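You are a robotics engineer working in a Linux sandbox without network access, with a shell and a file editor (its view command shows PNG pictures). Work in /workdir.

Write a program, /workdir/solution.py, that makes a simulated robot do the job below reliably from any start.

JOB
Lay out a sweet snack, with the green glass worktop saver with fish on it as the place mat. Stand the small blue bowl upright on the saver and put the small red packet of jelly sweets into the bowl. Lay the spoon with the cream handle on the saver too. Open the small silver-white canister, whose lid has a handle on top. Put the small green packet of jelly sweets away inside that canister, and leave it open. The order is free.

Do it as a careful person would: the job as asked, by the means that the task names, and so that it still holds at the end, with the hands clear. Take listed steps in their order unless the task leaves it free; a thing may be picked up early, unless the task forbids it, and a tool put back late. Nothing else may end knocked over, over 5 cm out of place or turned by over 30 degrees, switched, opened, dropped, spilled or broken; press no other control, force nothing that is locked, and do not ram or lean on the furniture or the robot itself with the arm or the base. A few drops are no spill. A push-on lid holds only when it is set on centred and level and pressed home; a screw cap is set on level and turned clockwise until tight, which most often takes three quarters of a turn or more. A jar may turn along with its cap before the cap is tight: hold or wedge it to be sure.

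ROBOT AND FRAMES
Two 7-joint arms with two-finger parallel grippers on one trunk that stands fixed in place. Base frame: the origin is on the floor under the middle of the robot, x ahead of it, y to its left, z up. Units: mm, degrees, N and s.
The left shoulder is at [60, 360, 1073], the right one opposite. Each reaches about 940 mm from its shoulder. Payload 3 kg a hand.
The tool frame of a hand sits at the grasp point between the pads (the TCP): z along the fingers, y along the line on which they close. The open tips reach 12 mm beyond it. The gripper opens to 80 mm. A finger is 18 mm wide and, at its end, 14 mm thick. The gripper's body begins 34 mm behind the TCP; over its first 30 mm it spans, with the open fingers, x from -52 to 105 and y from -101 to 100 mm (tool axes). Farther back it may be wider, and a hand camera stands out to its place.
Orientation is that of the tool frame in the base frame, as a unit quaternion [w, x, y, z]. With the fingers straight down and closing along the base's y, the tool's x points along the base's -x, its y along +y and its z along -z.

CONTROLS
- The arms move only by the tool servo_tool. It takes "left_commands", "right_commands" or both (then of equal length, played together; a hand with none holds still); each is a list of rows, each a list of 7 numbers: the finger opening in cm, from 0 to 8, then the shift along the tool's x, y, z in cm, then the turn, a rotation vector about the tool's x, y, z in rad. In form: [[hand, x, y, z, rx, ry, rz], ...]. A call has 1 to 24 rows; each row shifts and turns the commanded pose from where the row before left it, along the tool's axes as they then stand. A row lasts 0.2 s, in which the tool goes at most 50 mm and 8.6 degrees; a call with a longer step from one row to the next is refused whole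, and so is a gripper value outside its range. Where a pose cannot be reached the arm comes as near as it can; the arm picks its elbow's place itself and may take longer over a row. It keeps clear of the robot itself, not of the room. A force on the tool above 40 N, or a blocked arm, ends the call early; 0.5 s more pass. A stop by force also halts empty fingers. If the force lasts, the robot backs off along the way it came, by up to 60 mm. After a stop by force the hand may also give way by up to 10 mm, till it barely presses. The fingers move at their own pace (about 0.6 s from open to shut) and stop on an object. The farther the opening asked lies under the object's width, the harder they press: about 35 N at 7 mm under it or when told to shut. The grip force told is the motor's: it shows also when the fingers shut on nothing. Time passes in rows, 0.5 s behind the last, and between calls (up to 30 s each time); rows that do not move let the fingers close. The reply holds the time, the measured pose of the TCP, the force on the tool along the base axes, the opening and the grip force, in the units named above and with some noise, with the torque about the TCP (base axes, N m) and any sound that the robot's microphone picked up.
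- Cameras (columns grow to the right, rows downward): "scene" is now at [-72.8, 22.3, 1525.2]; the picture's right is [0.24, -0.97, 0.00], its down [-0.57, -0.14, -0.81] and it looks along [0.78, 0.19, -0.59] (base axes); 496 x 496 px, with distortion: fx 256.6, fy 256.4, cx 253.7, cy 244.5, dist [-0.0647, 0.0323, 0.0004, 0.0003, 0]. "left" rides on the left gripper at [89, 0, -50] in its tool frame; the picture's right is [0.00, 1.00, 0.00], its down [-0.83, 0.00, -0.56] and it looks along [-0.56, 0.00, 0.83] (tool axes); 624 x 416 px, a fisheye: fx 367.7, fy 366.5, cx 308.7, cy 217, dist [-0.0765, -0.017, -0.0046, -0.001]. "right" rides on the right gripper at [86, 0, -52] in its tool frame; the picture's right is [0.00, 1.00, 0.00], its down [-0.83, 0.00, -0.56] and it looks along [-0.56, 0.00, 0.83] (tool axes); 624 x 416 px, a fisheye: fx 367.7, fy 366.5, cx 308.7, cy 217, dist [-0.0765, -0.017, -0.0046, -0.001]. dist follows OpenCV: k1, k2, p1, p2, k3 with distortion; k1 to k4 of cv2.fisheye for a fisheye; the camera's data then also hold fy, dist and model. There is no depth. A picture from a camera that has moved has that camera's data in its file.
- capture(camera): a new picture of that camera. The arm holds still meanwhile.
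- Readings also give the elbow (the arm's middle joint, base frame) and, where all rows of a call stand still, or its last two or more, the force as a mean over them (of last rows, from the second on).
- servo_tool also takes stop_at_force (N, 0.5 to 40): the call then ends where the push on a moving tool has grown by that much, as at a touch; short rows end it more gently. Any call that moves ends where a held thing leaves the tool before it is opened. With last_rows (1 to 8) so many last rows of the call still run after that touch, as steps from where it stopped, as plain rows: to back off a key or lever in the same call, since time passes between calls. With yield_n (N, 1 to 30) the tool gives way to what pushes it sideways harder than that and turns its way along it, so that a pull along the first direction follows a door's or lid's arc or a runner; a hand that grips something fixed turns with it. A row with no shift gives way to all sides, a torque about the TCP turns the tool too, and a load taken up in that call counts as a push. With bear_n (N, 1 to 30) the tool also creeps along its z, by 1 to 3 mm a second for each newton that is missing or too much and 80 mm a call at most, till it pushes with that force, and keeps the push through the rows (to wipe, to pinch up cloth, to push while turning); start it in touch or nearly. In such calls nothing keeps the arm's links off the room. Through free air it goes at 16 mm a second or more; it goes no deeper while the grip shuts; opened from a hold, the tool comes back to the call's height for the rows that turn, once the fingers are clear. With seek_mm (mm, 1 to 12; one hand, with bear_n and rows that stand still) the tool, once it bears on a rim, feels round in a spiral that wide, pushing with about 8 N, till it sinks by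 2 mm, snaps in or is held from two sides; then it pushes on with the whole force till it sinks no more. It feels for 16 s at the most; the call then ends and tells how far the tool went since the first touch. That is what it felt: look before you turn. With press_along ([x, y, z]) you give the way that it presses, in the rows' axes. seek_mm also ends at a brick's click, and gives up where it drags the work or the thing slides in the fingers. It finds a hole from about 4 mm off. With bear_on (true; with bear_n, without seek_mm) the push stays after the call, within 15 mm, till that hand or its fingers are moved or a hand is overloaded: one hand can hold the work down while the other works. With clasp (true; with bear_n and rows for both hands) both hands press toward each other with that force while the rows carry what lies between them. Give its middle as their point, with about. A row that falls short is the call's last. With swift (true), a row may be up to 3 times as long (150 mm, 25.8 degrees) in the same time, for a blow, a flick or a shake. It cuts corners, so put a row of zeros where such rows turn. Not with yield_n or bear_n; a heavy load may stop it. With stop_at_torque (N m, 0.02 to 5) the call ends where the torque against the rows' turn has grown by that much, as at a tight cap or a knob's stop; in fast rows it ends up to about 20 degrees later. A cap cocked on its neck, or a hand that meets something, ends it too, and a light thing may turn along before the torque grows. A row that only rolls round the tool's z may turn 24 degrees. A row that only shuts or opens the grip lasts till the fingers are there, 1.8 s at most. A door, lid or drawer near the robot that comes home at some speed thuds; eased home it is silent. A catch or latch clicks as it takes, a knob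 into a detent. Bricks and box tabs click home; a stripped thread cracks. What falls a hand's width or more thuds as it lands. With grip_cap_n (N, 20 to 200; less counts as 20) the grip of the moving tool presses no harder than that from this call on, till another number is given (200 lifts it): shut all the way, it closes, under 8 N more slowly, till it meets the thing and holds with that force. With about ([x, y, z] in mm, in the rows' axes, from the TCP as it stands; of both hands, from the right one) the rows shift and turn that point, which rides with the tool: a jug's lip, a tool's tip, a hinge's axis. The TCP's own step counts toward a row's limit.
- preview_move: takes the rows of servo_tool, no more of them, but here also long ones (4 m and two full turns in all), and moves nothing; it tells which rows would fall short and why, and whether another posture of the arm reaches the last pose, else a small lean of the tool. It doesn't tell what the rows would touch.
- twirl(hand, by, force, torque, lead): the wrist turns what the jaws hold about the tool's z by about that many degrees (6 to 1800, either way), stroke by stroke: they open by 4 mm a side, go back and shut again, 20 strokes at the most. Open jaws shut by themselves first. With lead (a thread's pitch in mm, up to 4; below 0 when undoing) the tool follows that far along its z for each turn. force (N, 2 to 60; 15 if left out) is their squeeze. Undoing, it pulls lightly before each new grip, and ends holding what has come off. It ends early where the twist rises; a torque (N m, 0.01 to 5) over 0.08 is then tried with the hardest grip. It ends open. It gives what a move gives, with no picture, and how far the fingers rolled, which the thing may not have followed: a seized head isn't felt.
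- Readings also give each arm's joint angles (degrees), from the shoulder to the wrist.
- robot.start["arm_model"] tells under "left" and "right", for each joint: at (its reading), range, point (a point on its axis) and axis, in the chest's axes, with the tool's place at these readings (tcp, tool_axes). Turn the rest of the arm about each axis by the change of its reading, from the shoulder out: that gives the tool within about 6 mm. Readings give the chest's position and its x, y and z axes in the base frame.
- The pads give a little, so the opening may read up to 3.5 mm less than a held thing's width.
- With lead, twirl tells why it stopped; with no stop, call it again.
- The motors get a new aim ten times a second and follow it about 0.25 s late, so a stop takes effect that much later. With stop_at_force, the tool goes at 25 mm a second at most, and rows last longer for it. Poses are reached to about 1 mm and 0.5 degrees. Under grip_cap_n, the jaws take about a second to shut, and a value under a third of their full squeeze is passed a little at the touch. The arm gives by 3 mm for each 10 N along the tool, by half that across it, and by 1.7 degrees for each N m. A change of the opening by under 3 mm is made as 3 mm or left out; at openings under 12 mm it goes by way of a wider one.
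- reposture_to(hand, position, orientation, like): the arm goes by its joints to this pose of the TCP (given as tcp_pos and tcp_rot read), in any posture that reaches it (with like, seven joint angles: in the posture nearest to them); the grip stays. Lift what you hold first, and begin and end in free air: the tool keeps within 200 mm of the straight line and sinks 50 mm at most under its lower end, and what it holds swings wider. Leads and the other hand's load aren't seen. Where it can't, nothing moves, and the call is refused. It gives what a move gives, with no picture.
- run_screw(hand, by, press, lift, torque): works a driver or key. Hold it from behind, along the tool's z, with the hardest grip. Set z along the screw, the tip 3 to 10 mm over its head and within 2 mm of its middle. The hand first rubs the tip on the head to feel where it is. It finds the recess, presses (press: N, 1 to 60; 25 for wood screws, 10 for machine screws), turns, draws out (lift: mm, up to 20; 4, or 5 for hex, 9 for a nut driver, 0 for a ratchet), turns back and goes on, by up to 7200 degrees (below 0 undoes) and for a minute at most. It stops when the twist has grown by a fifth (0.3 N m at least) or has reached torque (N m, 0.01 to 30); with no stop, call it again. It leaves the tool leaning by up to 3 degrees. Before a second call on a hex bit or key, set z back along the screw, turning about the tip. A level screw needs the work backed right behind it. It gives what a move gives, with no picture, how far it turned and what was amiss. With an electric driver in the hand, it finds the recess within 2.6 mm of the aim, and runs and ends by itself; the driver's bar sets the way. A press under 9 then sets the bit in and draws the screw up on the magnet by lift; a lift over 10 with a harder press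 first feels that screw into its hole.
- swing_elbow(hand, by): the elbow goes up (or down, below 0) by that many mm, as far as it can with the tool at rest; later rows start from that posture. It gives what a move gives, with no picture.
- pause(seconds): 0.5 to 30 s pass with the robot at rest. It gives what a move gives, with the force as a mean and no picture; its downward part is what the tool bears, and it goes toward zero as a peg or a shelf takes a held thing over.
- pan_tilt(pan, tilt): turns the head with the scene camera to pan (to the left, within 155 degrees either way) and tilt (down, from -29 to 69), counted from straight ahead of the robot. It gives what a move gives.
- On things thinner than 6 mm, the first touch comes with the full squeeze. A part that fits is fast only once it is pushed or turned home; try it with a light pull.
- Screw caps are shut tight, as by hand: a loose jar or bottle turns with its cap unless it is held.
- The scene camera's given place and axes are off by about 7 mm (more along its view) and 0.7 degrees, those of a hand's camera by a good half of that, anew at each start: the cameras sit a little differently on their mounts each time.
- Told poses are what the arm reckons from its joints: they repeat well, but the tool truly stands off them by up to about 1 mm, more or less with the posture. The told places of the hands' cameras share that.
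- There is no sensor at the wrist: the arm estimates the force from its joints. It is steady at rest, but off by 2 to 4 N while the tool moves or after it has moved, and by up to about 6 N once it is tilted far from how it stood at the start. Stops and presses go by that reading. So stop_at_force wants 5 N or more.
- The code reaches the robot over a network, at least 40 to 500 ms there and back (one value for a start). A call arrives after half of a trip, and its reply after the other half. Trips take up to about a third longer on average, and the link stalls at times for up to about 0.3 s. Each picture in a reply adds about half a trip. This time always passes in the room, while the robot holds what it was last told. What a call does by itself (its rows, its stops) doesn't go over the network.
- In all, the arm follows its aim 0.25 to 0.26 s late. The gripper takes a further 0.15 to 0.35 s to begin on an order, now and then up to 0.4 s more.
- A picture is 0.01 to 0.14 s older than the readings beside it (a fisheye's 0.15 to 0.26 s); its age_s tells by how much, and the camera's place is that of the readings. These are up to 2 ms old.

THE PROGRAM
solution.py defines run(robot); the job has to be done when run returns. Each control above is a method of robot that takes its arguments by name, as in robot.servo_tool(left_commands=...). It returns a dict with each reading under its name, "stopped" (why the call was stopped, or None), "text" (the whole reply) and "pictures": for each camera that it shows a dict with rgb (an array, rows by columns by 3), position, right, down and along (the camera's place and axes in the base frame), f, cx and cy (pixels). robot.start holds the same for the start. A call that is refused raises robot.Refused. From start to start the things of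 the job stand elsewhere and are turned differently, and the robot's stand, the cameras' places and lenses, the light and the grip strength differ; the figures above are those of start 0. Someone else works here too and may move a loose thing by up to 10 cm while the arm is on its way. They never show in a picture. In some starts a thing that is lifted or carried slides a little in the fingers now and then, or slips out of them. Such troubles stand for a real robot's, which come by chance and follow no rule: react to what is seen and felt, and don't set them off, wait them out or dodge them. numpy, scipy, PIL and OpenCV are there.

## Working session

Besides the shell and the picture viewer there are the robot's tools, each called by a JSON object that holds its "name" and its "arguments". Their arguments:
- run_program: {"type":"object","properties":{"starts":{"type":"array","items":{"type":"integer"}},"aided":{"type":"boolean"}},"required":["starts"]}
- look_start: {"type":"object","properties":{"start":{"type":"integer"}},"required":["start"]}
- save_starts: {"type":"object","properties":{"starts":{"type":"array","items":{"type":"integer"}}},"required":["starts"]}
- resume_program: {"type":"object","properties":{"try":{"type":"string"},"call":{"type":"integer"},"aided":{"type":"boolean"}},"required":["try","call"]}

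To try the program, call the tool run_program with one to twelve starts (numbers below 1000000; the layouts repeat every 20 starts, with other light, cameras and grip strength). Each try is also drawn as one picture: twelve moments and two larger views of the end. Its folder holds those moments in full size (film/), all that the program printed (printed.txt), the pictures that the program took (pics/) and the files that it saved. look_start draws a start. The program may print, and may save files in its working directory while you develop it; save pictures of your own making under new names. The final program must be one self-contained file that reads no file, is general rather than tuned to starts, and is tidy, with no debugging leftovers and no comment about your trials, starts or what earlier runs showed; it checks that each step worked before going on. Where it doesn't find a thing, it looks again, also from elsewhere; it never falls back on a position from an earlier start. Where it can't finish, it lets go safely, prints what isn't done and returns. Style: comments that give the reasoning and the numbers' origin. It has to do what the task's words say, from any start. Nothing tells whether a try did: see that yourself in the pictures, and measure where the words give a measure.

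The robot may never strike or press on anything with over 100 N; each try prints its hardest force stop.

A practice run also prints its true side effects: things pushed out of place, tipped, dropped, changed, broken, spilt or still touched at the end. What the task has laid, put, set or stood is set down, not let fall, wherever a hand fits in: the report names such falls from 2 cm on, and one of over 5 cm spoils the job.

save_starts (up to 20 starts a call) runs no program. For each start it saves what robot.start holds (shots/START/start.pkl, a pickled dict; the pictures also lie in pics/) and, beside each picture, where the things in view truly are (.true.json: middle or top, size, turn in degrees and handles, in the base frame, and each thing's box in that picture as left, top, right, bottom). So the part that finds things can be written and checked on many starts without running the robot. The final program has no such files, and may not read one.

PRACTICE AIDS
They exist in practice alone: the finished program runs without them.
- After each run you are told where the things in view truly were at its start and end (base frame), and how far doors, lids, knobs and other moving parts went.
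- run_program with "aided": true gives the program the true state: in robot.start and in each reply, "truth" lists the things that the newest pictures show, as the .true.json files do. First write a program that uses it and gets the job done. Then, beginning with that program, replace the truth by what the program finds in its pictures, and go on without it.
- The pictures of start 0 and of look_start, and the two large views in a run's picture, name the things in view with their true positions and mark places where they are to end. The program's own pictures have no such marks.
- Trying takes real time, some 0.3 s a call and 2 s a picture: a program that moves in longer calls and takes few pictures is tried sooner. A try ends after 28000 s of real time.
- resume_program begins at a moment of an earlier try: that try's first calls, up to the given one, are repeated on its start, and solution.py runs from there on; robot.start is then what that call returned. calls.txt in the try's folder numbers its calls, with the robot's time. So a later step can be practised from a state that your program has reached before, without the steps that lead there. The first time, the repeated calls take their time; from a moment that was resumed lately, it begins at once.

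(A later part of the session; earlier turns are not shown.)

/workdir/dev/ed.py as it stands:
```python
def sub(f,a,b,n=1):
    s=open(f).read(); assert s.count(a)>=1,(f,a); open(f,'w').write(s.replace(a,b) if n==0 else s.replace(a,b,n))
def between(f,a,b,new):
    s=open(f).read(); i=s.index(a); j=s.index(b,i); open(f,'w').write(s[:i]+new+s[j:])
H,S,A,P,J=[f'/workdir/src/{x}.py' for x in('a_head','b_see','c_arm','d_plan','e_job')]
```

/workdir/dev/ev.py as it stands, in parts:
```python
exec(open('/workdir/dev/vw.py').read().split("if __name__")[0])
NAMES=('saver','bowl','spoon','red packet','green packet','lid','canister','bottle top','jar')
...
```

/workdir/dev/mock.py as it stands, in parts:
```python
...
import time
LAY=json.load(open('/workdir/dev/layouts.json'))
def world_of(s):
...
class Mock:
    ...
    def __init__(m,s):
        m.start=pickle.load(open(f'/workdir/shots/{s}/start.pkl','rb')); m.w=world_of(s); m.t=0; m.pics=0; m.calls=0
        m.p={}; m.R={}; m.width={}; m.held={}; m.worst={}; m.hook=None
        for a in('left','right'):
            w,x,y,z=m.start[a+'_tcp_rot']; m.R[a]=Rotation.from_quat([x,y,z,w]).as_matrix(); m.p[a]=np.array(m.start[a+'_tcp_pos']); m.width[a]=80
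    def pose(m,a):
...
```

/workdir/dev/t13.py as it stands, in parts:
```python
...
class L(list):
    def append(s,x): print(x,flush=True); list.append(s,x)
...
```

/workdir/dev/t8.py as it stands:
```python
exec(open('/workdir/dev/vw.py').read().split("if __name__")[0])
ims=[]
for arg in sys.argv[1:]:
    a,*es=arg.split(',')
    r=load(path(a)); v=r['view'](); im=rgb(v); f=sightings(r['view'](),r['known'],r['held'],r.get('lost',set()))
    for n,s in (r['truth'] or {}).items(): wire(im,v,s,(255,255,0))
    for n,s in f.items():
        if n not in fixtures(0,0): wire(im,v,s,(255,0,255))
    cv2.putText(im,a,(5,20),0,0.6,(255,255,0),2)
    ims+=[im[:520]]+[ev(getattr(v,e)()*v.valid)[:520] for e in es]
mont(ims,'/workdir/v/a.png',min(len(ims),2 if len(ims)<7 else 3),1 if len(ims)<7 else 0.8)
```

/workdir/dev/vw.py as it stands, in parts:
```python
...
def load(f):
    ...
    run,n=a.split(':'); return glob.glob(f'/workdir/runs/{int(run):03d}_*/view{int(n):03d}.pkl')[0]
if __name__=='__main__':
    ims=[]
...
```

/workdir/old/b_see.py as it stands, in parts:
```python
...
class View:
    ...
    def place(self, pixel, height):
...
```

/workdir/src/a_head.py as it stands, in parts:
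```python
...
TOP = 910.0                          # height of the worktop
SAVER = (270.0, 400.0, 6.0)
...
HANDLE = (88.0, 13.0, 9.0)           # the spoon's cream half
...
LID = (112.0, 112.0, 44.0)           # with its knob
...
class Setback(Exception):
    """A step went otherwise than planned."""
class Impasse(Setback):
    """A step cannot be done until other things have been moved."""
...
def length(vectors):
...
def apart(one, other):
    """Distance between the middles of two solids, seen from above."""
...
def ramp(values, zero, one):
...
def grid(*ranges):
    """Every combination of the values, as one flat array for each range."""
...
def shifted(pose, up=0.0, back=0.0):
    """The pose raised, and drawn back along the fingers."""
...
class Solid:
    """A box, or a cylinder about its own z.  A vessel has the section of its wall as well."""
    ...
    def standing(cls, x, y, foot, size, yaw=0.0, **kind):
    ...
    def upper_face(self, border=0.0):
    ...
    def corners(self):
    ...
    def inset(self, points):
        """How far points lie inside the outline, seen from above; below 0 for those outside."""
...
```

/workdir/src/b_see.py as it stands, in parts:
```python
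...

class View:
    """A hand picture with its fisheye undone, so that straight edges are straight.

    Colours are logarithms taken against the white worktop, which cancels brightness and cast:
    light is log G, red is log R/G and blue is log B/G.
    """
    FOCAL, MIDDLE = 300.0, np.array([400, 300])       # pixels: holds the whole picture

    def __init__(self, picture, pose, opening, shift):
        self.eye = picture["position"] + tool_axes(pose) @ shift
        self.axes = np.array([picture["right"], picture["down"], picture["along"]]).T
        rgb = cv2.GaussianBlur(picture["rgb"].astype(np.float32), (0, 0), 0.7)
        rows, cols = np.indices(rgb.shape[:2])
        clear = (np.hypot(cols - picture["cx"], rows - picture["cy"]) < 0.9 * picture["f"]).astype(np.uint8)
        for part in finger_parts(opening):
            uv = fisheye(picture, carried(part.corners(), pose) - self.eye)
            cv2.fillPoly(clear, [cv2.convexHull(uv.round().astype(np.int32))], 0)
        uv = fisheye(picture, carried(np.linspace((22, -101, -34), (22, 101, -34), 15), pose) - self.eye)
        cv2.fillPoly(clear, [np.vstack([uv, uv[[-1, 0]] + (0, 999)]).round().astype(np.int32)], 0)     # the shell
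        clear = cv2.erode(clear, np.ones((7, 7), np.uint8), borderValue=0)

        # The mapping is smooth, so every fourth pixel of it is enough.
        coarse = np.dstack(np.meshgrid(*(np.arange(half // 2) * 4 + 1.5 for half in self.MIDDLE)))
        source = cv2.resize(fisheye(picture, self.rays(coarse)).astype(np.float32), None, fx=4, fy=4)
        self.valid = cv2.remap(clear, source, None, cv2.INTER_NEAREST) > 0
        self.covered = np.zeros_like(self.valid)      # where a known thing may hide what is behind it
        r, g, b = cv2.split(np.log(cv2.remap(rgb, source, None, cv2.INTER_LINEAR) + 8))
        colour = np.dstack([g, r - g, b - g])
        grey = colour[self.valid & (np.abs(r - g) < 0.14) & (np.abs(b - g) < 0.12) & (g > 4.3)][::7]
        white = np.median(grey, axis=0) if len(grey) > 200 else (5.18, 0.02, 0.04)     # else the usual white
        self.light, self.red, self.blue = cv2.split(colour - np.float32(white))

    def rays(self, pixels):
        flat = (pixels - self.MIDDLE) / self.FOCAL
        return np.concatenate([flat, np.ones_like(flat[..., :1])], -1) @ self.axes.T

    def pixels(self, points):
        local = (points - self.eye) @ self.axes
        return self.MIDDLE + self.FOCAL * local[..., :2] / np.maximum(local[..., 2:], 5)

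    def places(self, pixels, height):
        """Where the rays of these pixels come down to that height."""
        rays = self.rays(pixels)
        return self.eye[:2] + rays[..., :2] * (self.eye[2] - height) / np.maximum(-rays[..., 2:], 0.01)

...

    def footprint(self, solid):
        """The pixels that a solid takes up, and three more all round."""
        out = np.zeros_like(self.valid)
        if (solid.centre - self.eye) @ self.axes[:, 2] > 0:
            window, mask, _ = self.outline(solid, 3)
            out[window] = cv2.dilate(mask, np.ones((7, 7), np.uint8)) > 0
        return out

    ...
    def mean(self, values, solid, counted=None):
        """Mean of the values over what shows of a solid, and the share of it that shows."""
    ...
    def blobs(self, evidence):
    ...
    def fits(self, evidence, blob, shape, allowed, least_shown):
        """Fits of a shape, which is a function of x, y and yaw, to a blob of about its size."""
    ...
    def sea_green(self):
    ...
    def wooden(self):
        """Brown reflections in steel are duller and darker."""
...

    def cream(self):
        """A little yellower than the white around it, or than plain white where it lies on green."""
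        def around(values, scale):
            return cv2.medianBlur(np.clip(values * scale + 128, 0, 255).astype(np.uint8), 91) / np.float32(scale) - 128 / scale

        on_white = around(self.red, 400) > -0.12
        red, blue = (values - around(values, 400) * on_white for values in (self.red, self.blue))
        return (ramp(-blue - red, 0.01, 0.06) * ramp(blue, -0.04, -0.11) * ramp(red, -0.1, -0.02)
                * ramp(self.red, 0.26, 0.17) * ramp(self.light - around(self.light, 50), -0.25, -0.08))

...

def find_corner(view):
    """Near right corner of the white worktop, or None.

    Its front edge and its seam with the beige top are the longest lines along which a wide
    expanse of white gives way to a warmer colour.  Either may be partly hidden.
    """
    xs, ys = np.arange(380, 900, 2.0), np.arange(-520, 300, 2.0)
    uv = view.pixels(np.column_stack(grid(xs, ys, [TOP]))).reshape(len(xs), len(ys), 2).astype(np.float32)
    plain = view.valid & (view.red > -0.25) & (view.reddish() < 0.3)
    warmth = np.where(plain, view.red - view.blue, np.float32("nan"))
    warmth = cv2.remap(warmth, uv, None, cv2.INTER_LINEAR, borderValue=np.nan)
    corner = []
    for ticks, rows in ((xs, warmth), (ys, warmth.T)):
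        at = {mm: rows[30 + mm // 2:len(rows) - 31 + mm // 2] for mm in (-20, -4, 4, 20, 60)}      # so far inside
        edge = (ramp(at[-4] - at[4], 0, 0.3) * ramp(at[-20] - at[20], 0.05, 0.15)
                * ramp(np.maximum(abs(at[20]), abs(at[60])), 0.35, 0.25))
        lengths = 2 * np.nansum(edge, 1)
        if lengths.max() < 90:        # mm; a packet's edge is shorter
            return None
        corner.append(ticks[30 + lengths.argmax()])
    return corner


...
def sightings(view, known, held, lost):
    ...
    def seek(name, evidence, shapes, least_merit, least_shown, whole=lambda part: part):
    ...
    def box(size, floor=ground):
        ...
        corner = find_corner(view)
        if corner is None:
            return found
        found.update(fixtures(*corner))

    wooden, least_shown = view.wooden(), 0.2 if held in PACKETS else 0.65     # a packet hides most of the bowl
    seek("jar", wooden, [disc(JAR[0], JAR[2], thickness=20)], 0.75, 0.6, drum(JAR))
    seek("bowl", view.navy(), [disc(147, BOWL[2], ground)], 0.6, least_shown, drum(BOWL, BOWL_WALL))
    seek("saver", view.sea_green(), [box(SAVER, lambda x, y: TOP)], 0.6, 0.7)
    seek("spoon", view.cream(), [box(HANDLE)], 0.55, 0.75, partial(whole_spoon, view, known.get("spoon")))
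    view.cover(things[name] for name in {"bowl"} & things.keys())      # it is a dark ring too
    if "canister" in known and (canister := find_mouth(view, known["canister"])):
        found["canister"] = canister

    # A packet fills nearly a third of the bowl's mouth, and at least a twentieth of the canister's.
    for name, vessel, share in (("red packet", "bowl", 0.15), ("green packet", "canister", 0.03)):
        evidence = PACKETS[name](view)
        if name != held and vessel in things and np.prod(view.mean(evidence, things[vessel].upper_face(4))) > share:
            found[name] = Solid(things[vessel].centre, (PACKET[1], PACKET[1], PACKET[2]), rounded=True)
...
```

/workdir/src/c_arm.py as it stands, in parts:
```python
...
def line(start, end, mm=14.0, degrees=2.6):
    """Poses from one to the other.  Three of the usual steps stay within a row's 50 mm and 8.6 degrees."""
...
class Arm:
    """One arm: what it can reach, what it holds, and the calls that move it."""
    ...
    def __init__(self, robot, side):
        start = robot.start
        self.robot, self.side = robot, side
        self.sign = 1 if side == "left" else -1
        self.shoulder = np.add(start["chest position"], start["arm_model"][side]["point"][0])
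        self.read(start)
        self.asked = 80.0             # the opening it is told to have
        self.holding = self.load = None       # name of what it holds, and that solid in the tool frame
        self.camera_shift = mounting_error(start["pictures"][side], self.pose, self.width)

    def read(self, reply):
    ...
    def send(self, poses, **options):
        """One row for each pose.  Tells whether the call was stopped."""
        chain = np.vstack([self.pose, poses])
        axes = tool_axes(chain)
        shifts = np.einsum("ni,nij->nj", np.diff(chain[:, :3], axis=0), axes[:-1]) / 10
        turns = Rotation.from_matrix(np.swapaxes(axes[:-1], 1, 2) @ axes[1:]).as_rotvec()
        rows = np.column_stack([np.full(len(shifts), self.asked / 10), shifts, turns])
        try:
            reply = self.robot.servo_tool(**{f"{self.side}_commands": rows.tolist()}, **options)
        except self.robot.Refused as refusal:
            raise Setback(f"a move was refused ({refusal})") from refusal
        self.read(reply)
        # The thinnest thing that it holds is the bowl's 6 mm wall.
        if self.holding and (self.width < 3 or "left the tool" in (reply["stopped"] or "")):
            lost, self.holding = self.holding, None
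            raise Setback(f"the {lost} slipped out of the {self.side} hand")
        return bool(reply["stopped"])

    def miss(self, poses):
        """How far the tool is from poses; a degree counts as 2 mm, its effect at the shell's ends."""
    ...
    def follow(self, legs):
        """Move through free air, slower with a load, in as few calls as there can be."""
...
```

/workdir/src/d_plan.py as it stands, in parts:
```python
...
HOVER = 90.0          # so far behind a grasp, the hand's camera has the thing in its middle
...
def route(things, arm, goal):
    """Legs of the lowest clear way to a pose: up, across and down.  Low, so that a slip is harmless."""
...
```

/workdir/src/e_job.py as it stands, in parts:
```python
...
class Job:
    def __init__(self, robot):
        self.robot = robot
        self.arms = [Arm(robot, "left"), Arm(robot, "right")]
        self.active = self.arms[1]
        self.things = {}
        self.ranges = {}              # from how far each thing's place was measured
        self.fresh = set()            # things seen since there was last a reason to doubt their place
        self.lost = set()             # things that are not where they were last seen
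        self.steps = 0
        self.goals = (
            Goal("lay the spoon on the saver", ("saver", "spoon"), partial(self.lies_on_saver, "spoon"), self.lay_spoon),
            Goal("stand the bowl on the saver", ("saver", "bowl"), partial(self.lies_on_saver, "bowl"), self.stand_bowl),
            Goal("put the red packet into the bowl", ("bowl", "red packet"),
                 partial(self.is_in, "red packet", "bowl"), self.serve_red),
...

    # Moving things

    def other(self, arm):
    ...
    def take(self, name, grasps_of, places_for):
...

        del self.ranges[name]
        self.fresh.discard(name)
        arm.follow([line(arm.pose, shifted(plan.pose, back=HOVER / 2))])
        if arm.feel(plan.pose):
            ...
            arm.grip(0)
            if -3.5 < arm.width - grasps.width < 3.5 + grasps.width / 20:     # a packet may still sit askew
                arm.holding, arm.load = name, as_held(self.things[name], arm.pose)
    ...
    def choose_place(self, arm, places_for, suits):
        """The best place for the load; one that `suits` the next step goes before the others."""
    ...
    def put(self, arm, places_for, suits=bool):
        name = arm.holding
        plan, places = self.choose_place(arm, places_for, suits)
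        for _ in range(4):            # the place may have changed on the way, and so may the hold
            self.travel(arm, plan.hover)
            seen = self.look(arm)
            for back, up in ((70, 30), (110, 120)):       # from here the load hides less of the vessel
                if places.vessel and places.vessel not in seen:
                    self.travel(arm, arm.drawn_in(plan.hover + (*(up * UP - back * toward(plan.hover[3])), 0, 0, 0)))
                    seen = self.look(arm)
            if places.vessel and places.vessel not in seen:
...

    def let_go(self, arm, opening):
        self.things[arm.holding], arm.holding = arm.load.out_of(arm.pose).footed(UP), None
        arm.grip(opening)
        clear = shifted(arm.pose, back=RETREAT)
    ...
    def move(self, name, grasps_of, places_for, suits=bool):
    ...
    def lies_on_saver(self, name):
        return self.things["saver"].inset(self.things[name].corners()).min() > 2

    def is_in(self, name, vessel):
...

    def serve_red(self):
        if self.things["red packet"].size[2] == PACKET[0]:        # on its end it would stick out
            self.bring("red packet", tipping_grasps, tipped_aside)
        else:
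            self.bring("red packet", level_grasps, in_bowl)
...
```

```bash
cd /workdir; cat > /tmp/c.py <<'EOF'
exec(open('/workdir/dev/vw.py').read().split("if __name__")[0])
src=open('/workdir/src/b_see.py').read()
i=src.index('class View'); j=src.index('def find_corner')
exec(src[i:j].replace("        self.light, self.red, self.blue =","        self.white=np.array(white); self.colour=colour; self.ngrey=len(grey)\n        self.light, self.red, self.blue ="))
LAY=json.load(open('/workdir/dev/layouts.json'))
class R: Refused=KeyError
W=[]
for s in range(40):
    R.start=pickle.load(open(f'/workdir/shots/{s}/start.pkl','rb')); out=[]
    for side in('left','right'):
        a=Arm(R,side); v=View(R.start['pictures'][side],a.pose,a.width,a.camera_shift); x,y=LAY[str(s%20)]['corner']
        pts=np.column_stack(grid(np.arange(x+15,x+480,6),np.arange(y+15,y+350,6),[TOP]))
        uv=v.pixels(pts).round().astype(int); uv=uv[(uv>=0).all(1)&(uv<(800,600)).all(1)]; uv=uv[v.valid[uv[:,1],uv[:,0]]]
        w=np.median(v.colour[uv[:,1],uv[:,0]],0); W.append([s,*w,*(w-v.white)])
W=np.array(W); print(np.percentile(W[:,1:],[0,5,25,50,75,95,100],axis=0)); print(W[np.argsort(-np.abs(W[:,5:]).sum(1))[:8]])
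EOF
time python3 /tmp/c.py
```

```text
[[ 4.65 -0.05 -0.06 -0.29 -0.06 -0.02]
 [ 4.81 -0.04 -0.04 -0.19 -0.04 -0.01]
 [ 5.04 -0.   -0.   -0.11 -0.01  0.  ]
 [ 5.11  0.03  0.03 -0.06 -0.    0.02]
 [ 5.19  0.05  0.05 -0.02  0.    0.04]
 [ 5.26  0.1   0.07  0.08  0.02  0.06]
 [ 5.37  0.13  0.08  0.12  0.03  0.1 ]]
[[28.    5.12 -0.02  0.06 -0.06 -0.06  0.1 ]
 [ 5.    5.04 -0.04  0.07 -0.04 -0.06  0.08]
 [ 4.    5.09 -0.    0.06 -0.04 -0.05  0.07]
 [21.    5.13  0.    0.04 -0.02 -0.04  0.06]
 [20.    5.11 -0.    0.05 -0.   -0.02  0.06]
 [30.    5.04 -0.03  0.07 -0.1  -0.03  0.05]
 [ 3.    5.27 -0.    0.07  0.09 -0.03  0.05]
 [ 3.    5.22 -0.    0.07 -0.   -0.02  0.07]]
real	0m10.722s
user	0m11.022s
sys	0m0.328s
```

```bash
cd /workdir; cat > /tmp/e.py <<'EOF'
exec(open('/workdir/dev/ed.py').read())
between(S,"        r, g, b = cv2.split(np.log(","    def rays(",'''        r, g, b = cv2.split(np.log(cv2.remap(rgb, source, None, cv2.INTER_LINEAR) + 8))
        colour = np.dstack([g, r - g, b - g])
        self.light, self.red, self.blue = cv2.split(colour - self.white(colour[2::4, 2::4], coarse))

    def white(self, colour, pixels):
        """The worktop's colour, from the stretch that it takes up wherever the robot stands.

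        Beyond that lie the beige tops, which pass for grey under a bluish cast.
        """
        usual = np.float32([5.15, 0.04, 0.0])
        x, y = cv2.split(self.places(pixels, TOP))
        grey = self.valid[2::4, 2::4] & (np.abs(colour - usual) < (0.85, 0.15, 0.15)).all(2)
        for chosen in (grey & (x > 585) & (y > -220) & (y < 475), grey):
            if chosen.sum() > 300:
                return np.median(colour[chosen], axis=0)
        return usual

''')
sub(S,'''    def footprint(self, solid):
        """The pixels that a solid takes up, and three more all round."""
        out = np.zeros_like(self.valid)
        if (solid.centre - self.eye) @ self.axes[:, 2] > 0:''','''    def footprint(self, solid):
        """The pixels that a solid takes up, if there is one, and three more all round."""
        out = np.zeros_like(self.valid)
        if solid and (solid.centre - self.eye) @ self.axes[:, 2] > 0:''')
sub(S,'''    def cream(self):
        """A little yellower than the white around it, or than plain white where it lies on green."""''','''    def cream(self, saver):
        """A little yellower than the white around it, or than plain white where it lies on green."""''')
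sub(S,"on_white = around(self.red, 400) > -0.12\n","on_white = (around(self.red, 400) > -0.12) & ~self.footprint(saver)\n")
sub(S,'''    seek("saver", view.sea_green(), [box(SAVER, lambda x, y: TOP)], 0.6, 0.7)
    seek("spoon", view.cream(), [box(HANDLE)], 0.55, 0.75, partial(whole_spoon, view, known.get("spoon")))
''','''    if view.eye[2] > TOP + 350:       # from lower down too few of its edges show
        seek("saver", view.sea_green(), [box(SAVER, lambda x, y: TOP)], 0.6, 0.7)
    cream = view.cream(things.get("saver"))
    if "bowl" in things:              # so is the glare on a packet in it
        cream *= ~view.footprint(things["bowl"].upper_face())
    seek("spoon", cream, [box(HANDLE)], 0.55, 0.75, partial(whole_spoon, view, known.get("spoon")))
''')
# arm
sub(A,'''        # The thinnest thing that it holds is the bowl's 6 mm wall.
        if self.holding and (self.width < 3 or''','''        # The thinnest thing that it holds is the bowl's wall, which reads as 3.5 to 6.5 mm.
        if self.holding and (self.width < 1 or''')
sub(J,"if -3.5 < arm.width - grasps.width < 3.5 + grasps.width / 20:","if -5 < arm.width - grasps.width < 3.5 + grasps.width / 20:")
# put
sub(J,'''            plan, places = self.choose_place(arm, places_for, suits)
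            if arm.miss(plan.hover) < 40 or length(arm.pose[:2] - plan.hover[:2]) < 15:
                break
        else:
            raise Setback(f"the place for the {name} keeps changing")

        arm.follow([line(arm.pose, plan.hover)])
''','''            aimed = plan.hover
            plan, places = self.choose_place(arm, places_for, suits)
            if length(plan.hover[:2] - aimed[:2]) < 35:
                break
        else:
            raise Setback(f"the place for the {name} keeps changing")

        arm.follow([line(arm.pose, plan.hover)] if arm.miss(plan.hover) < 40 else route(self.things, arm, plan.hover))
''')
sub(J,'''        self.steps = 0
        self.goals''','''        self.laid = set()             # things that a hand set down, as opposed to those it lost
        self.steps = 0
        self.goals''')
sub(J,'''        del self.ranges[name]
        self.fresh.discard(name)
        arm.follow([line(arm.pose, shifted(plan.pose, back=HOVER / 2))])''','''        self.forget(name)
        arm.follow([line(arm.pose, shifted(plan.pose, back=HOVER / 2))])''')
sub(J,'''        del self.ranges[name]
        self.fresh.discard(name)
        arm.follow([line(arm.pose, shifted(move.pose, back=25))])''','''        self.forget(name)
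        arm.follow([line(arm.pose, shifted(move.pose, back=25))])''')
sub(J,'''    # Moving things
''','''    def forget(self, name):
        """A thing is about to be touched, after which only a new picture can tell its place."""
        del self.ranges[name]
        self.fresh.discard(name)
        self.laid.discard(name)

    # Moving things
''')
sub(J,'''    def let_go(self, arm, opening):
''','''    def let_go(self, arm, opening):
        self.laid.add(arm.holding)
''')
sub(J,'''        return self.things["saver"].inset(self.things[name].corners()).min() > 2
''','''        return name in self.laid and self.things["saver"].inset(self.things[name].corners()).min() > 2
''')
sub(J,'''    def serve_red(self):
''','''    def serve_red(self):
        if not self.lies_on_saver("bowl"):        # once filled, it has no room inside for a finger
            raise Impasse("the bowl is not yet in its place")
''')
EOF
python3 /tmp/e.py; sed -i 's/so is the glare on a packet in it/the glare on a packet in it is cream too/' src/b_see.py; time python3 dev/ev.py 10 11 -q > /tmp/ev_after.txt; tail -1 /tmp/ev_after.txt; grep -E '!!|\?\?|corner' /tmp/ev_after.txt | cut -c1-170; for n in saver bowl spoon "red p" green lid canis bottl; do echo $n $(grep -c "$n missed" /tmp/ev_before.txt) $(grep -c "$n missed" /tmp/ev_after.txt); done
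```

```text
views 492 bad 7 missed 246
010:057 z1280 : green!! 4,15 -0d
010:082 z1280 : green!! 5,15 0d
010:095 z1281 : spoon!! -66,-23 -178d
011:154 z1150 green packet: bowl!! 10,-12
011:007 z1281 : green 6,5 0d | [lid missed 1.0] | [canis missed 1.0] | corner [13.  2.]
011:043 z1020 : green!! -5,19 -20d
011:027 z1279 : [red p missed 1.0] | green!! -8,-12 20d | [lid missed 1.0] | [canis missed 1.0]
011:030 z1041 : jar?? at [1005  178  985]
011:083 z998 green packet: bottl!! 24,25,z-6
011:004 z1280 : corner [13.  6.]
saver 14 10
bowl 20 13
spoon 61 50
red p 31 23
green 43 37
lid 51 43
canis 53 45
bottl 28 25
real	2m54.780s
user	5m35.124s
sys	0m8.169s
```

```bash
cd /workdir; python3 dev/t8.py runs/010_start6/view095.pkl runs/011_start29/view027.pkl runs/011_start28/view043.pkl runs/010_start11/view087.pkl runs/011_start29/view115.pkl runs/011_start21/view131.pkl
```

```text
(no output)
```

View /workdir/v/a.png

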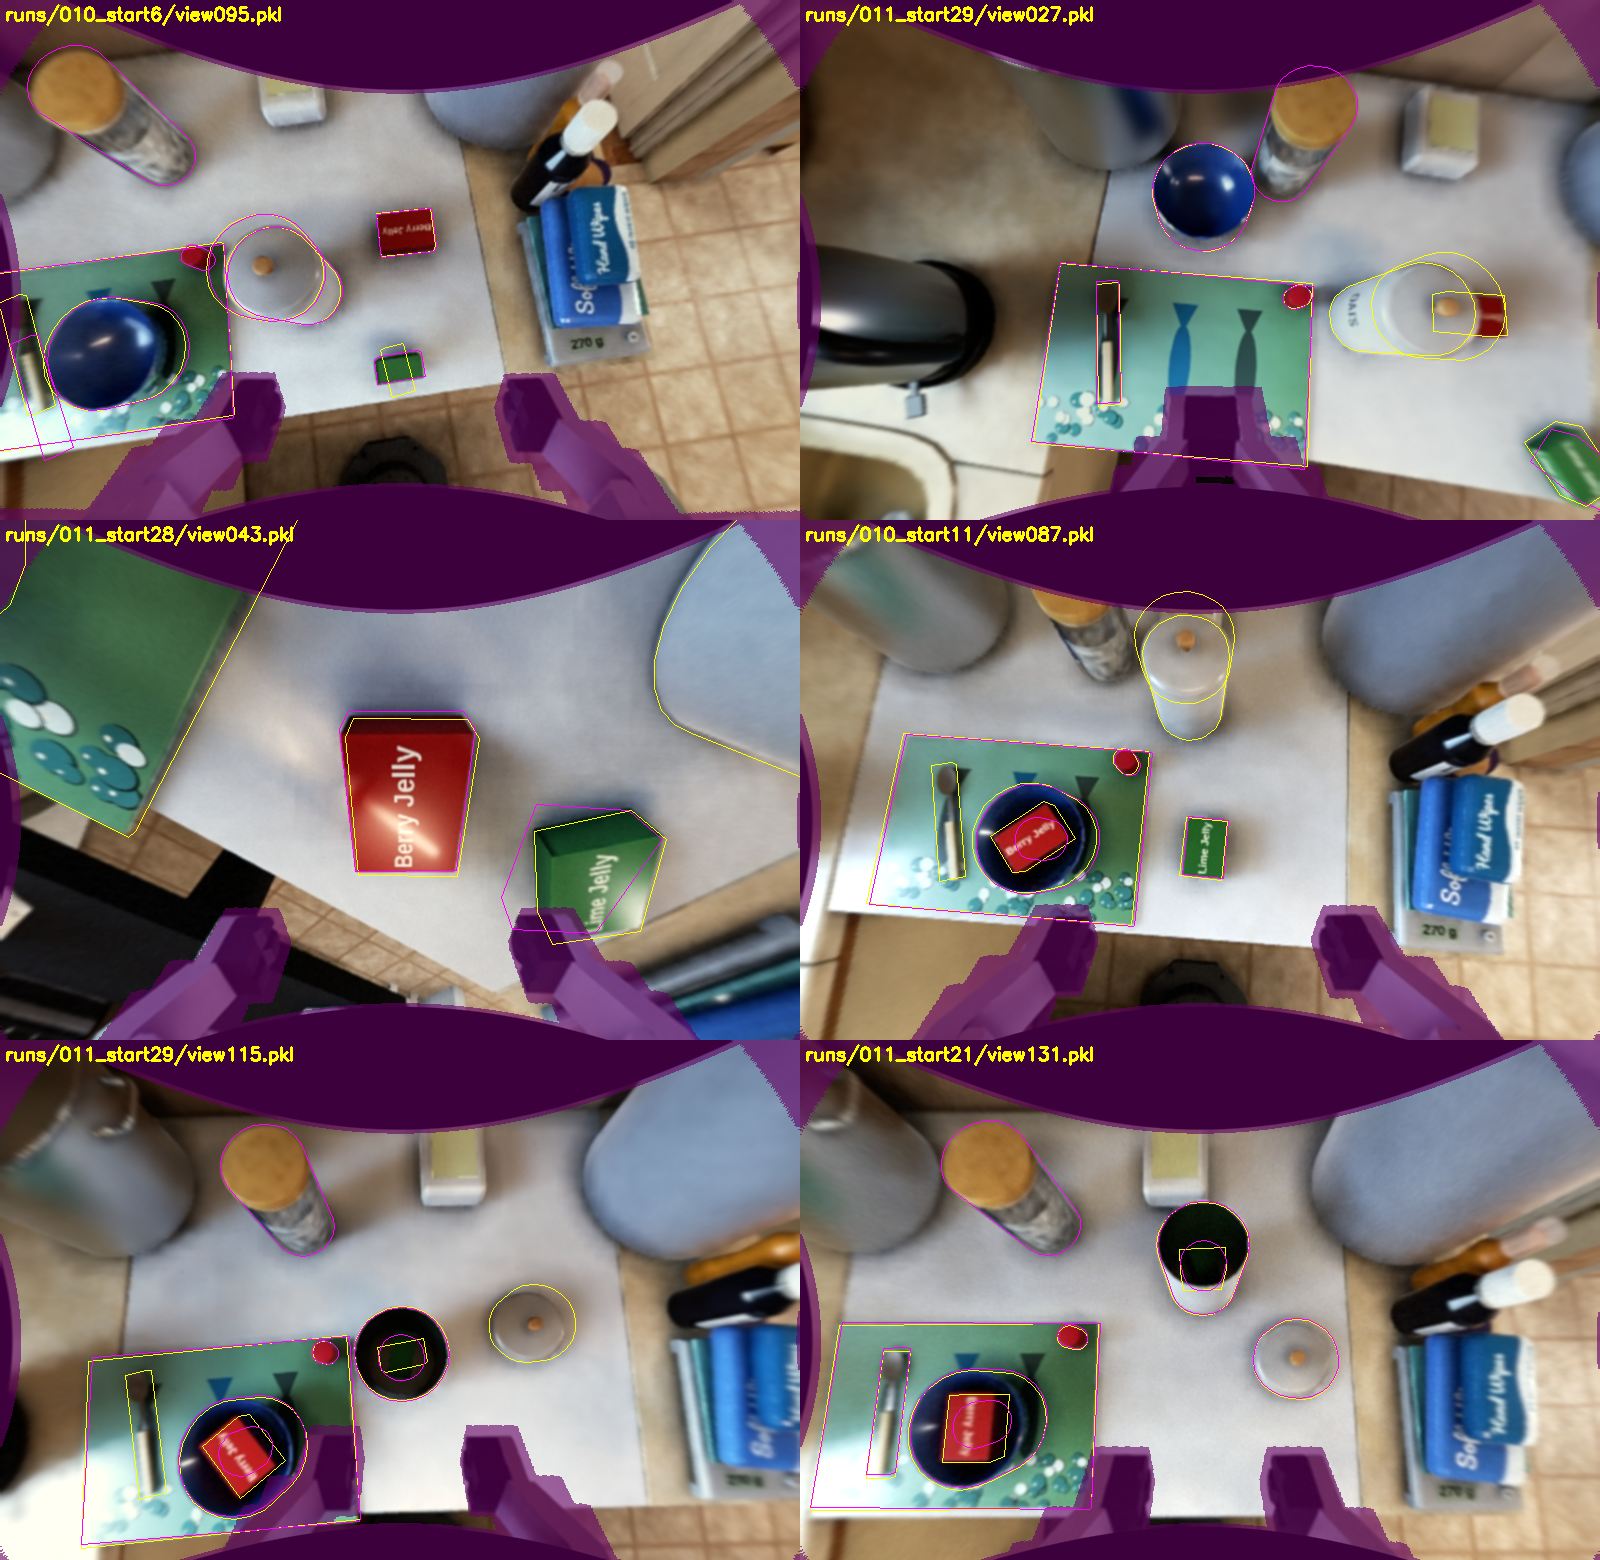

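```bash
cd /workdir; cat > /tmp/c.py <<'EOF'
exec(open('/workdir/dev/vw.py').read().split("if __name__")[0])
from multiprocessing import Pool
def one(f):
    r=load(f); t=(r['truth'] or {}).get('lid') or r['known'].get('lid')
    if t is None or r['held']=='lid' or not r.get('corner'): return []
    v=r['view'](); w=v.wooden(); x0,y0=r['corner']
    shape=lambda x,y,yaw: Solid.standing(x,y,t.top-3-6,(21,21,6),rounded=True)
    k=shape(*t.centre[:2],0); out=[]; hit=False
    for blob in v.blobs(w):
        for fit in v.fits(w,blob,shape,lambda x,y: x0-10<x<1020 and y0-10<y<y0+810,0.9):
            lid=Solid.standing(*fit.solid.centre[:2],t.foot,LID,rounded=True); face=lid.upper_face(4)
            g,sh=v.mean(v.grey(),face); wm=v.mean(np.abs(v.red-v.blue),face)[0]; li=v.mean(v.light,face)[0]
            g2=v.mean(ramp(np.abs(v.red-v.blue),0.42,0.28)*ramp(v.light,-1.4,-1.0),face)[0]
            true=apart(lid,t)<15; hit|=true
            out.append((f[5:-4],true,r['pose'][2],fit.merit,fit.shown,g,sh,wm,li,g2))
    if not hit and (k.centre-v.eye)@v.axes[:,2]>0 and v.mean(w,k)[1]>0.9: out.append((f[5:-4],True,r['pose'][2],-1,v.mean(w,k)[0],0,0,v.mean(v.red,k)[0],v.mean(v.blue,k)[0],v.mean(v.light,k)[0]))
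    return out
with Pool(2) as p: R=sum(p.map(one,sorted(glob.glob('runs/01[01]_*/view*.pkl'))),[])
T=[r for r in R if r[1]]; print(len(T))
for r in T:
    if r[4]>0.9 and (r[3]<0.65 or r[5]<0.82) or r[3]<0: print('T',r[0],np.array(r[2:]))
for r in R:
    if not r[1] and r[3]>0.35 and r[4]>0.9 and r[9]>0.4: print('F',r[0],np.array(r[2:]))
EOF
time python3 /tmp/c.py
```

```text
240
T 010_start11/view004 [1280.      0.95    1.02    0.73    1.      0.21   -0.14    0.86]
T 010_start11/view007 [1279.8     0.93    1.01    0.79    1.01    0.19   -0.29    0.93]
T 010_start11/view009 [1279.5     0.96    1.02    0.68    1.01    0.23   -0.16    0.84]
T 010_start11/view011 [1279.3     0.91    1.02    0.77    1.01    0.19   -0.3     0.93]
T 010_start11/view013 [1278.5     0.94    1.02    0.72    1.01    0.18   -0.26    0.9 ]
T 010_start11/view016 [1280.3     0.89    1.02    0.73    1.01    0.19   -0.27    0.9 ]
T 010_start11/view055 [1281.1     0.92    1.02    0.74    1.01    0.2    -0.26    0.92]
T 010_start11/view070 [1280.4     0.93    1.02    0.73    1.01    0.2    -0.28    0.92]
T 010_start11/view087 [1280.7     0.94    1.02    0.73    0.85    0.19   -0.2     0.9 ]
T 010_start11/view102 [1280.      0.93    1.02    0.73    0.88    0.19   -0.2     0.89]
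T 010_start11/view138 [1280.7    -1.      0.37    0.      0.      0.14   -0.23   -0.16]
T 010_start15/view004 [1281.4     0.9     1.02    0.81    1.01    0.16   -0.15    0.95]
T 010_start15/view099 [1279.7     0.88    1.02    0.82    1.01    0.16   -0.21    0.95]
T 010_start17/view007 [1277.7     0.85    1.01    0.76    0.75    0.17   -0.02    0.84]
T 010_start17/view011 [1281.3     0.85    1.01    0.69    0.83    0.19   -0.05    0.79]
T 010_start17/view037 [1280.6     0.91    1.01    0.77    1.01    0.18   -0.1     0.8 ]
T 010_start3/view007 [1279.5     0.8     1.01    0.73    0.77    0.15   -0.35    0.88]
T 010_start3/view011 [1278.1     0.81    1.01    0.7     0.85    0.16   -0.4     0.88]
T 010_start3/view025 [1279.4     0.89    0.95    0.81    0.58    0.14   -0.33    0.88]
T 010_start3/view041 [1279.9     0.75    1.02    0.73    0.67    0.15   -0.34    0.87]
T 011_start21/view007 [1281.6     0.88    1.01    0.81    0.78    0.15   -0.31    0.9 ]
T 011_start21/view038 [1280.1     0.92    1.02    0.8     1.01    0.15   -0.41    0.91]
T 011_start21/view054 [1280.      0.9     1.02    0.81    1.01    0.15   -0.42    0.92]
T 011_start24/view038 [1280.8     0.88    1.02    0.68    0.94    0.19   -0.54    0.74]
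T 011_start24/view054 [1279.7     0.88    1.01    0.72    0.88    0.18   -0.46    0.78]
T 011_start25/view007 [1279.6     0.87    1.01    0.71    1.01    0.15   -0.38    0.83]
T 011_start25/view011 [1279.3     0.86    1.02    0.69    1.01    0.15   -0.39    0.82]
T 011_start25/view056 [1279.8     0.85    1.02    0.72    0.91    0.15   -0.44    0.82]
T 011_start25/view089 [1279.7     0.84    1.02    0.72    0.9     0.15   -0.42    0.83]
T 011_start27/view057 [1280.4     0.86    1.01    0.72    0.78    0.23   -0.22    0.76]
T 011_start27/view072 [1280.7     0.86    1.01    0.64    0.97    0.22   -0.61    0.69]
T 011_start27/view088 [1280.4     0.87    1.01    0.65    0.94    0.22   -0.58    0.7 ]
T 011_start27/view106 [1279.5     0.93    1.02    0.81    1.01    0.16   -0.21    0.88]
T 011_start27/view167 [1279.8    -1.      0.4     0.      0.      0.14   -0.2    -0.07]
T 011_start28/view007 [1281.2     0.85    1.01    0.61    1.01    0.19   -0.41    0.73]
T 011_start28/view040 [1280.8     0.87    1.02    0.62    1.01    0.19   -0.42    0.73]
T 011_start28/view055 [1279.7     0.85    1.02    0.62    1.01    0.19   -0.44    0.74]
T 011_start29/view007 [1280.7     0.75    1.01    0.77    1.01    0.28   -0.3     0.83]
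T 011_start29/view027 [1278.9     0.73    1.01    0.77    1.01    0.28   -0.32    0.83]
T 011_start29/view043 [1279.6     0.79    1.02    0.79    1.01    0.23   -0.27    0.85]
T 011_start29/view098 [1280.3     0.9     1.02    0.42    1.01    0.27   -0.48    0.86]
T 011_start29/view107 [1150.      0.94    1.01    0.4     1.01    0.27   -0.38    0.79]
T 011_start29/view115 [1279.5     0.93    1.02    0.49    1.01    0.26   -0.41    0.89]
T 011_start29/view117 [1279.5     0.93    1.02    0.49    1.01    0.25   -0.44    0.88]
T 011_start32/view007 [1281.1     0.85    1.01    0.6     1.01    0.22   -0.56    0.69]
T 011_start32/view022 [1280.1     0.87    1.02    0.72    1.01    0.22   -0.29    0.77]
T 011_start32/view037 [1280.9     0.81    1.01    0.74    0.82    0.16   -0.34    0.84]
T 011_start32/view056 [1279.      0.85    1.01    0.76    0.76    0.16   -0.3     0.86]
T 011_start34/view038 [1280.4     0.83    1.01    0.81    0.85    0.14   -0.09    0.86]
T 011_start36/view013 [1281.      0.92    1.02    0.72    1.01    0.2    -0.1     0.75]
T 011_start36/view034 [1280.6     0.87    1.01    0.73    0.74    0.17   -0.28    0.76]
F 010_start11/view004 [1280.      0.39    1.02    0.58    1.01    0.22   -0.36    0.67]
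F 010_start11/view007 [1279.8     0.45    1.01    0.39    0.43    0.27   -0.59    0.44]
F 010_start11/view007 [1279.8     0.59    1.01    0.38    0.78    0.28   -0.53    0.52]
F 010_start11/view009 [1279.5     0.54    1.02    0.45    1.01    0.26   -0.49    0.52]
F 010_start11/view011 [1279.3     0.49    1.01    0.4     0.43    0.27   -0.6     0.45]
F 010_start11/view011 [1279.3     0.61    1.01    0.37    0.83    0.28   -0.59    0.51]
F 010_start11/view013 [1278.5     0.55    1.01    0.29    1.01    0.33   -0.64    0.41]
F 010_start11/view021 [1280.2     0.68    1.01    0.3     1.01    0.32   -0.75    0.41]
F 010_start11/view040 [1280.      0.46    1.01    0.27    0.65    0.47   -0.57    0.4 ]
F 010_start11/view055 [1281.1     0.39    1.01    0.4     0.8     0.26   -0.04    0.46]
F 010_start11/view055 [1281.1     0.55    1.01    0.31    1.01    0.29   -0.73    0.44]
F 010_start11/view055 [1281.1     0.83    1.01    0.29    0.58    0.39   -1.29    0.4 ]
F 010_start11/view070 [1280.4     0.55    1.01    0.3     1.      0.29   -0.76    0.43]
F 010_start11/view070 [1280.4     0.93    0.97    0.29    0.55    0.37   -1.29    0.41]
F 010_start11/view106 [1139.9     0.45    1.01    0.49    1.01    0.27   -0.5     0.61]
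F 010_start11/view106 [1139.9     0.44    1.01    0.29    0.79    0.47   -1.1     0.4 ]
F 010_start11/view119 [1280.6     0.53    1.02    0.26    0.67    0.33    0.05    0.51]
F 010_start11/view127 [1149.1     0.38    1.01    0.31    1.01    0.3    -0.27    0.42]
F 010_start15/view004 [1281.4     0.39    1.01    0.4     0.97    0.29   -0.88    0.41]
F 010_start15/view007 [1281.1     0.5     1.01    0.36    0.71    0.27   -0.04    0.55]
F 010_start15/view007 [1281.1     0.59    1.01    0.32    0.91    0.3    -0.67    0.41]
F 010_start15/view018 [1280.2     0.47    1.02    0.33    1.01    0.28   -0.74    0.42]
F 010_start15/view018 [1280.2     0.48    0.97    0.51    0.59    0.36   -0.4     0.66]
F 010_start15/view032 [1280.2     0.55    1.01    0.58    0.56    0.22   -0.16    0.6 ]
F 010_start15/view062 [1279.      0.58    1.01    0.39    0.61    0.3    -0.25    0.53]
F 010_start15/view097 [1280.9     0.41    0.97    0.36    0.55    0.46   -0.56    0.52]
F 010_start15/view119 [1142.      0.42    1.01    0.33    0.58    0.43   -1.01    0.45]
F 010_start17/view011 [1281.3     0.48    0.99    0.48    0.58    0.29   -0.31    0.58]
F 010_start17/view013 [1279.4     0.54    0.99    0.31    0.64    0.28    0.09    0.74]
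F 010_start17/view019 [1279.9     0.54    1.01    0.64    0.56    0.22    0.04    0.75]
F 010_start17/view121 [1157.5     0.38    0.94    0.48    0.57    0.21   -0.8     0.49]
F 010_start17/view136 [1080.3     0.62    1.02    0.7     0.68    0.16    0.09    0.79]
F 010_start3/view007 [1279.5     0.52    1.01    0.42    0.67    0.23   -0.01    0.6 ]
F 010_start3/view025 [1279.4     0.54    0.92    0.55    0.57    0.32   -0.52    0.69]
F 010_start3/view041 [1279.9     0.76    0.99    0.54    0.52    0.25    0.02    0.73]
F 010_start3/view135 [1279.9     0.35    1.02    0.77    1.01    0.14   -0.59    0.81]
F 010_start6/view007 [1281.5     0.46    1.02    0.29    1.01    0.34   -0.41    0.47]
F 010_start6/view021 [1280.3     0.51    1.02    0.29    1.01    0.35   -0.42    0.45]
F 010_start6/view064 [1279.9     0.54    1.01    0.44    0.53    0.35   -0.61    0.45]
F 010_start6/view099 [1158.      0.39    1.01    0.45    1.01    0.31   -0.17    0.58]
F 010_start6/view115 [1280.1     0.54    1.02    0.43    0.37    0.34   -0.54    0.44]
F 010_start6/view115 [1280.1     0.39    1.02    0.33    1.01    0.3    -0.1     0.52]
F 010_start6/view146 [1020.4     0.38    1.01    0.5     1.01    0.97   -1.02    0.52]
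F 010_start6/view168 [1015.7     0.41    0.92    0.48    0.31    0.29   -0.19    0.51]
F 011_start21/view038 [1280.1     0.46    1.01    0.41    0.9     0.3    -0.57    0.48]
F 011_start21/view083 [1280.6     0.5     1.02    0.42    1.01    0.26   -0.51    0.51]
F 011_start21/view086 [1139.9     0.51    1.01    0.5     1.01    0.29   -0.46    0.6 ]
F 011_start21/view101 [1066.6     0.64    0.91    0.22    0.56    0.3    -0.06    0.61]
F 011_start21/view116 [1280.      0.48    0.93    0.31    0.55    0.34   -0.29    0.41]
F 011_start21/view119 [1066.9     0.46    0.98    0.58    0.37    0.28    0.04    0.65]
F 011_start21/view124 [1150.4     0.38    1.01    0.31    1.01    0.3    -0.26    0.41]
F 011_start22/view007 [1279.1     0.51    1.02    0.25    1.01    0.35   -0.31    0.43]
F 011_start22/view022 [1279.9     0.48    1.02    0.27    1.01    0.34   -0.29    0.43]
F 011_start22/view087 [1280.4     0.52    1.02    0.43    1.01    0.27   -0.51    0.49]
F 011_start22/view090 [1147.6     0.52    1.01    0.46    0.96    0.27   -0.59    0.56]
F 011_start24/view004 [1280.5     0.43    1.01    0.41    0.98    0.27   -0.67    0.42]
F 011_start24/view073 [1157.6     0.65    1.01    0.2     0.68    0.41   -0.09    0.48]
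F 011_start25/view009 [1280.2     0.38    1.01    0.42    0.52    0.36   -0.15    0.53]
F 011_start25/view013 [1278.7     0.63    1.01    0.16    0.64    0.3     0.08    0.71]
F 011_start25/view072 [1279.4     0.59    1.01    0.3     0.71    0.28   -0.07    0.69]
F 011_start25/view107 [1279.5     0.49    0.92    0.39    0.55    0.31   -0.21    0.53]
F 011_start25/view110 [1141.1     0.42    1.01    0.43    0.95    0.29   -0.44    0.57]
F 011_start25/view122 [1280.      0.41    1.02    0.31    1.01    0.3    -0.09    0.57]
F 011_start25/view122 [1280.      0.45    1.02    0.25    1.01    0.32   -0.31    0.4 ]
F 011_start25/view125 [1060.8     0.37    1.01    0.3     1.      0.3    -0.37    0.56]
F 011_start25/view137 [1282.1     0.49    1.02    0.31    1.01    0.3    -0.1     0.61]
F 011_start25/view139 [1279.6     0.51    1.02    0.31    1.01    0.3    -0.11    0.6 ]
F 011_start27/view004 [1279.8     0.49    1.02    0.36    1.01    0.35   -0.32    0.52]
F 011_start27/view072 [1280.7     0.67    0.98    0.43    0.55    0.33   -1.06    0.53]
F 011_start27/view088 [1280.4     0.44    1.01    0.66    0.67    0.2     0.05    0.73]
F 011_start27/view106 [1279.5     0.57    0.93    0.65    0.58    0.3    -0.37    0.73]
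F 011_start27/view149 [1080.9     0.45    1.02    0.5     0.62    0.44   -0.11    0.53]
F 011_start27/view154 [1149.6     0.63    0.97    0.55    0.57    0.24   -0.27    0.66]
F 011_start28/view004 [1280.1     0.46    1.02    0.38    1.01    0.3    -0.66    0.48]
F 011_start28/view007 [1281.2     0.57    1.01    0.31    0.97    0.28   -0.72    0.46]
F 011_start28/view040 [1280.8     0.44    1.      0.45    0.55    0.24   -0.08    0.52]
F 011_start28/view040 [1280.8     0.54    1.01    0.31    0.99    0.3    -0.77    0.41]
F 011_start28/view055 [1279.7     0.59    1.01    0.33    0.97    0.29   -0.71    0.43]
F 011_start28/view072 [1280.2     0.62    1.01    0.32    0.64    0.26   -0.07    0.75]
F 011_start29/view004 [1280.3     0.56    1.01    0.48    0.76    0.28   -0.26    0.69]
F 011_start29/view009 [1280.8     0.35    1.01    0.39    0.98    0.29   -0.95    0.41]
F 011_start29/view009 [1280.8     0.58    1.01    0.64    0.87    0.22   -0.21    0.8 ]
F 011_start29/view023 [1279.2     0.58    1.02    0.65    1.01    0.21   -0.24    0.81]
F 011_start29/view025 [1280.3     0.58    1.01    0.52    0.63    0.36   -0.49    0.54]
F 011_start29/view025 [1280.3     0.58    1.01    0.63    1.01    0.22   -0.22    0.8 ]
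F 011_start29/view027 [1278.9     0.46    1.01    0.52    0.56    0.28   -0.24    0.53]
F 011_start29/view065 [1279.7     0.57    0.94    0.46    0.58    0.34   -0.46    0.65]
F 011_start29/view086 [1152.4     0.44    1.01    0.49    0.73    0.23   -0.42    0.66]
F 011_start29/view098 [1280.3     0.52    1.02    0.45    1.01    0.26   -0.39    0.69]
F 011_start29/view119 [1280.7     0.48    1.02    0.44    0.7     0.3    -0.25    0.46]
F 011_start30/view048 [1279.9     0.41    1.02    0.41    1.01    0.29   -0.55    0.51]
F 011_start30/view080 [1280.2     0.43    1.02    0.44    1.01    0.29   -0.51    0.54]
F 011_start30/view104 [1279.1     0.42    1.01    0.34    0.55    0.31    0.1     0.52]
F 011_start30/view121 [1279.9     0.54    1.01    0.39    0.69    0.23    0.08    0.72]
F 011_start30/view121 [1279.9     0.44    1.02    0.42    1.01    0.3    -0.54    0.51]
F 011_start30/view124 [1147.9     0.4     1.01    0.48    1.01    0.31   -0.55    0.57]
F 011_start32/view007 [1281.1     0.36    1.01    0.32    1.01    0.62   -0.72    0.47]
F 011_start32/view022 [1280.1     0.47    1.01    0.33    1.01    0.68   -0.77    0.46]
F 011_start32/view105 [1279.3     0.4     1.02    0.71    1.01    0.14   -0.62    0.77]
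F 011_start32/view108 [1075.4     0.36    1.01    0.67    1.01    0.15   -0.77    0.73]
F 011_start32/view113 [1149.1     0.4     1.01    0.75    1.01    0.14   -0.52    0.79]
F 011_start32/view121 [1279.9     0.44    1.02    0.71    1.01    0.14   -0.63    0.76]
F 011_start32/view123 [1279.9     0.43    1.02    0.72    1.01    0.14   -0.62    0.77]
F 011_start33/view004 [1280.      0.46    1.01    0.41    0.71    0.35   -0.32    0.58]
F 011_start33/view022 [1280.4     0.51    1.01    0.49    0.59    0.25   -0.02    0.7 ]
F 011_start33/view052 [1280.3     0.54    1.01    0.43    0.95    0.32   -0.41    0.57]
F 011_start33/view118 [1280.5     0.51    0.99    0.46    0.47    0.23   -0.24    0.51]
F 011_start34/view072 [1280.7     0.65    1.02    0.34    1.      0.29   -0.22    0.59]
F 011_start34/view105 [1279.4     0.61    1.01    0.18    0.74    0.43   -0.3     0.49]
F 011_start34/view105 [1279.4     0.42    1.01    0.38    0.91    0.28   -0.21    0.56]
F 011_start34/view120 [1280.6     0.56    1.02    0.31    0.69    0.37   -0.08    0.64]
F 011_start34/view136 [1279.5     0.61    1.02    0.28    0.64    0.37   -0.08    0.65]
F 011_start34/view138 [1280.8     0.63    1.02    0.27    0.58    0.4    -0.15    0.6 ]
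F 011_start36/view013 [1281.      0.65    1.01    0.08    0.75    0.33    0.03    0.65]
F 011_start36/view016 [1279.7     0.4     0.97    0.15    0.52    0.48   -0.71    0.4 ]
F 011_start36/view018 [1279.9     0.42    1.02    0.45    0.62    0.44   -0.64    0.6 ]
F 011_start36/view034 [1280.6     0.44    1.01    0.54    0.9     0.23   -0.59    0.63]
real	0m23.860s
user	0m39.777s
sys	0m6.142s
```

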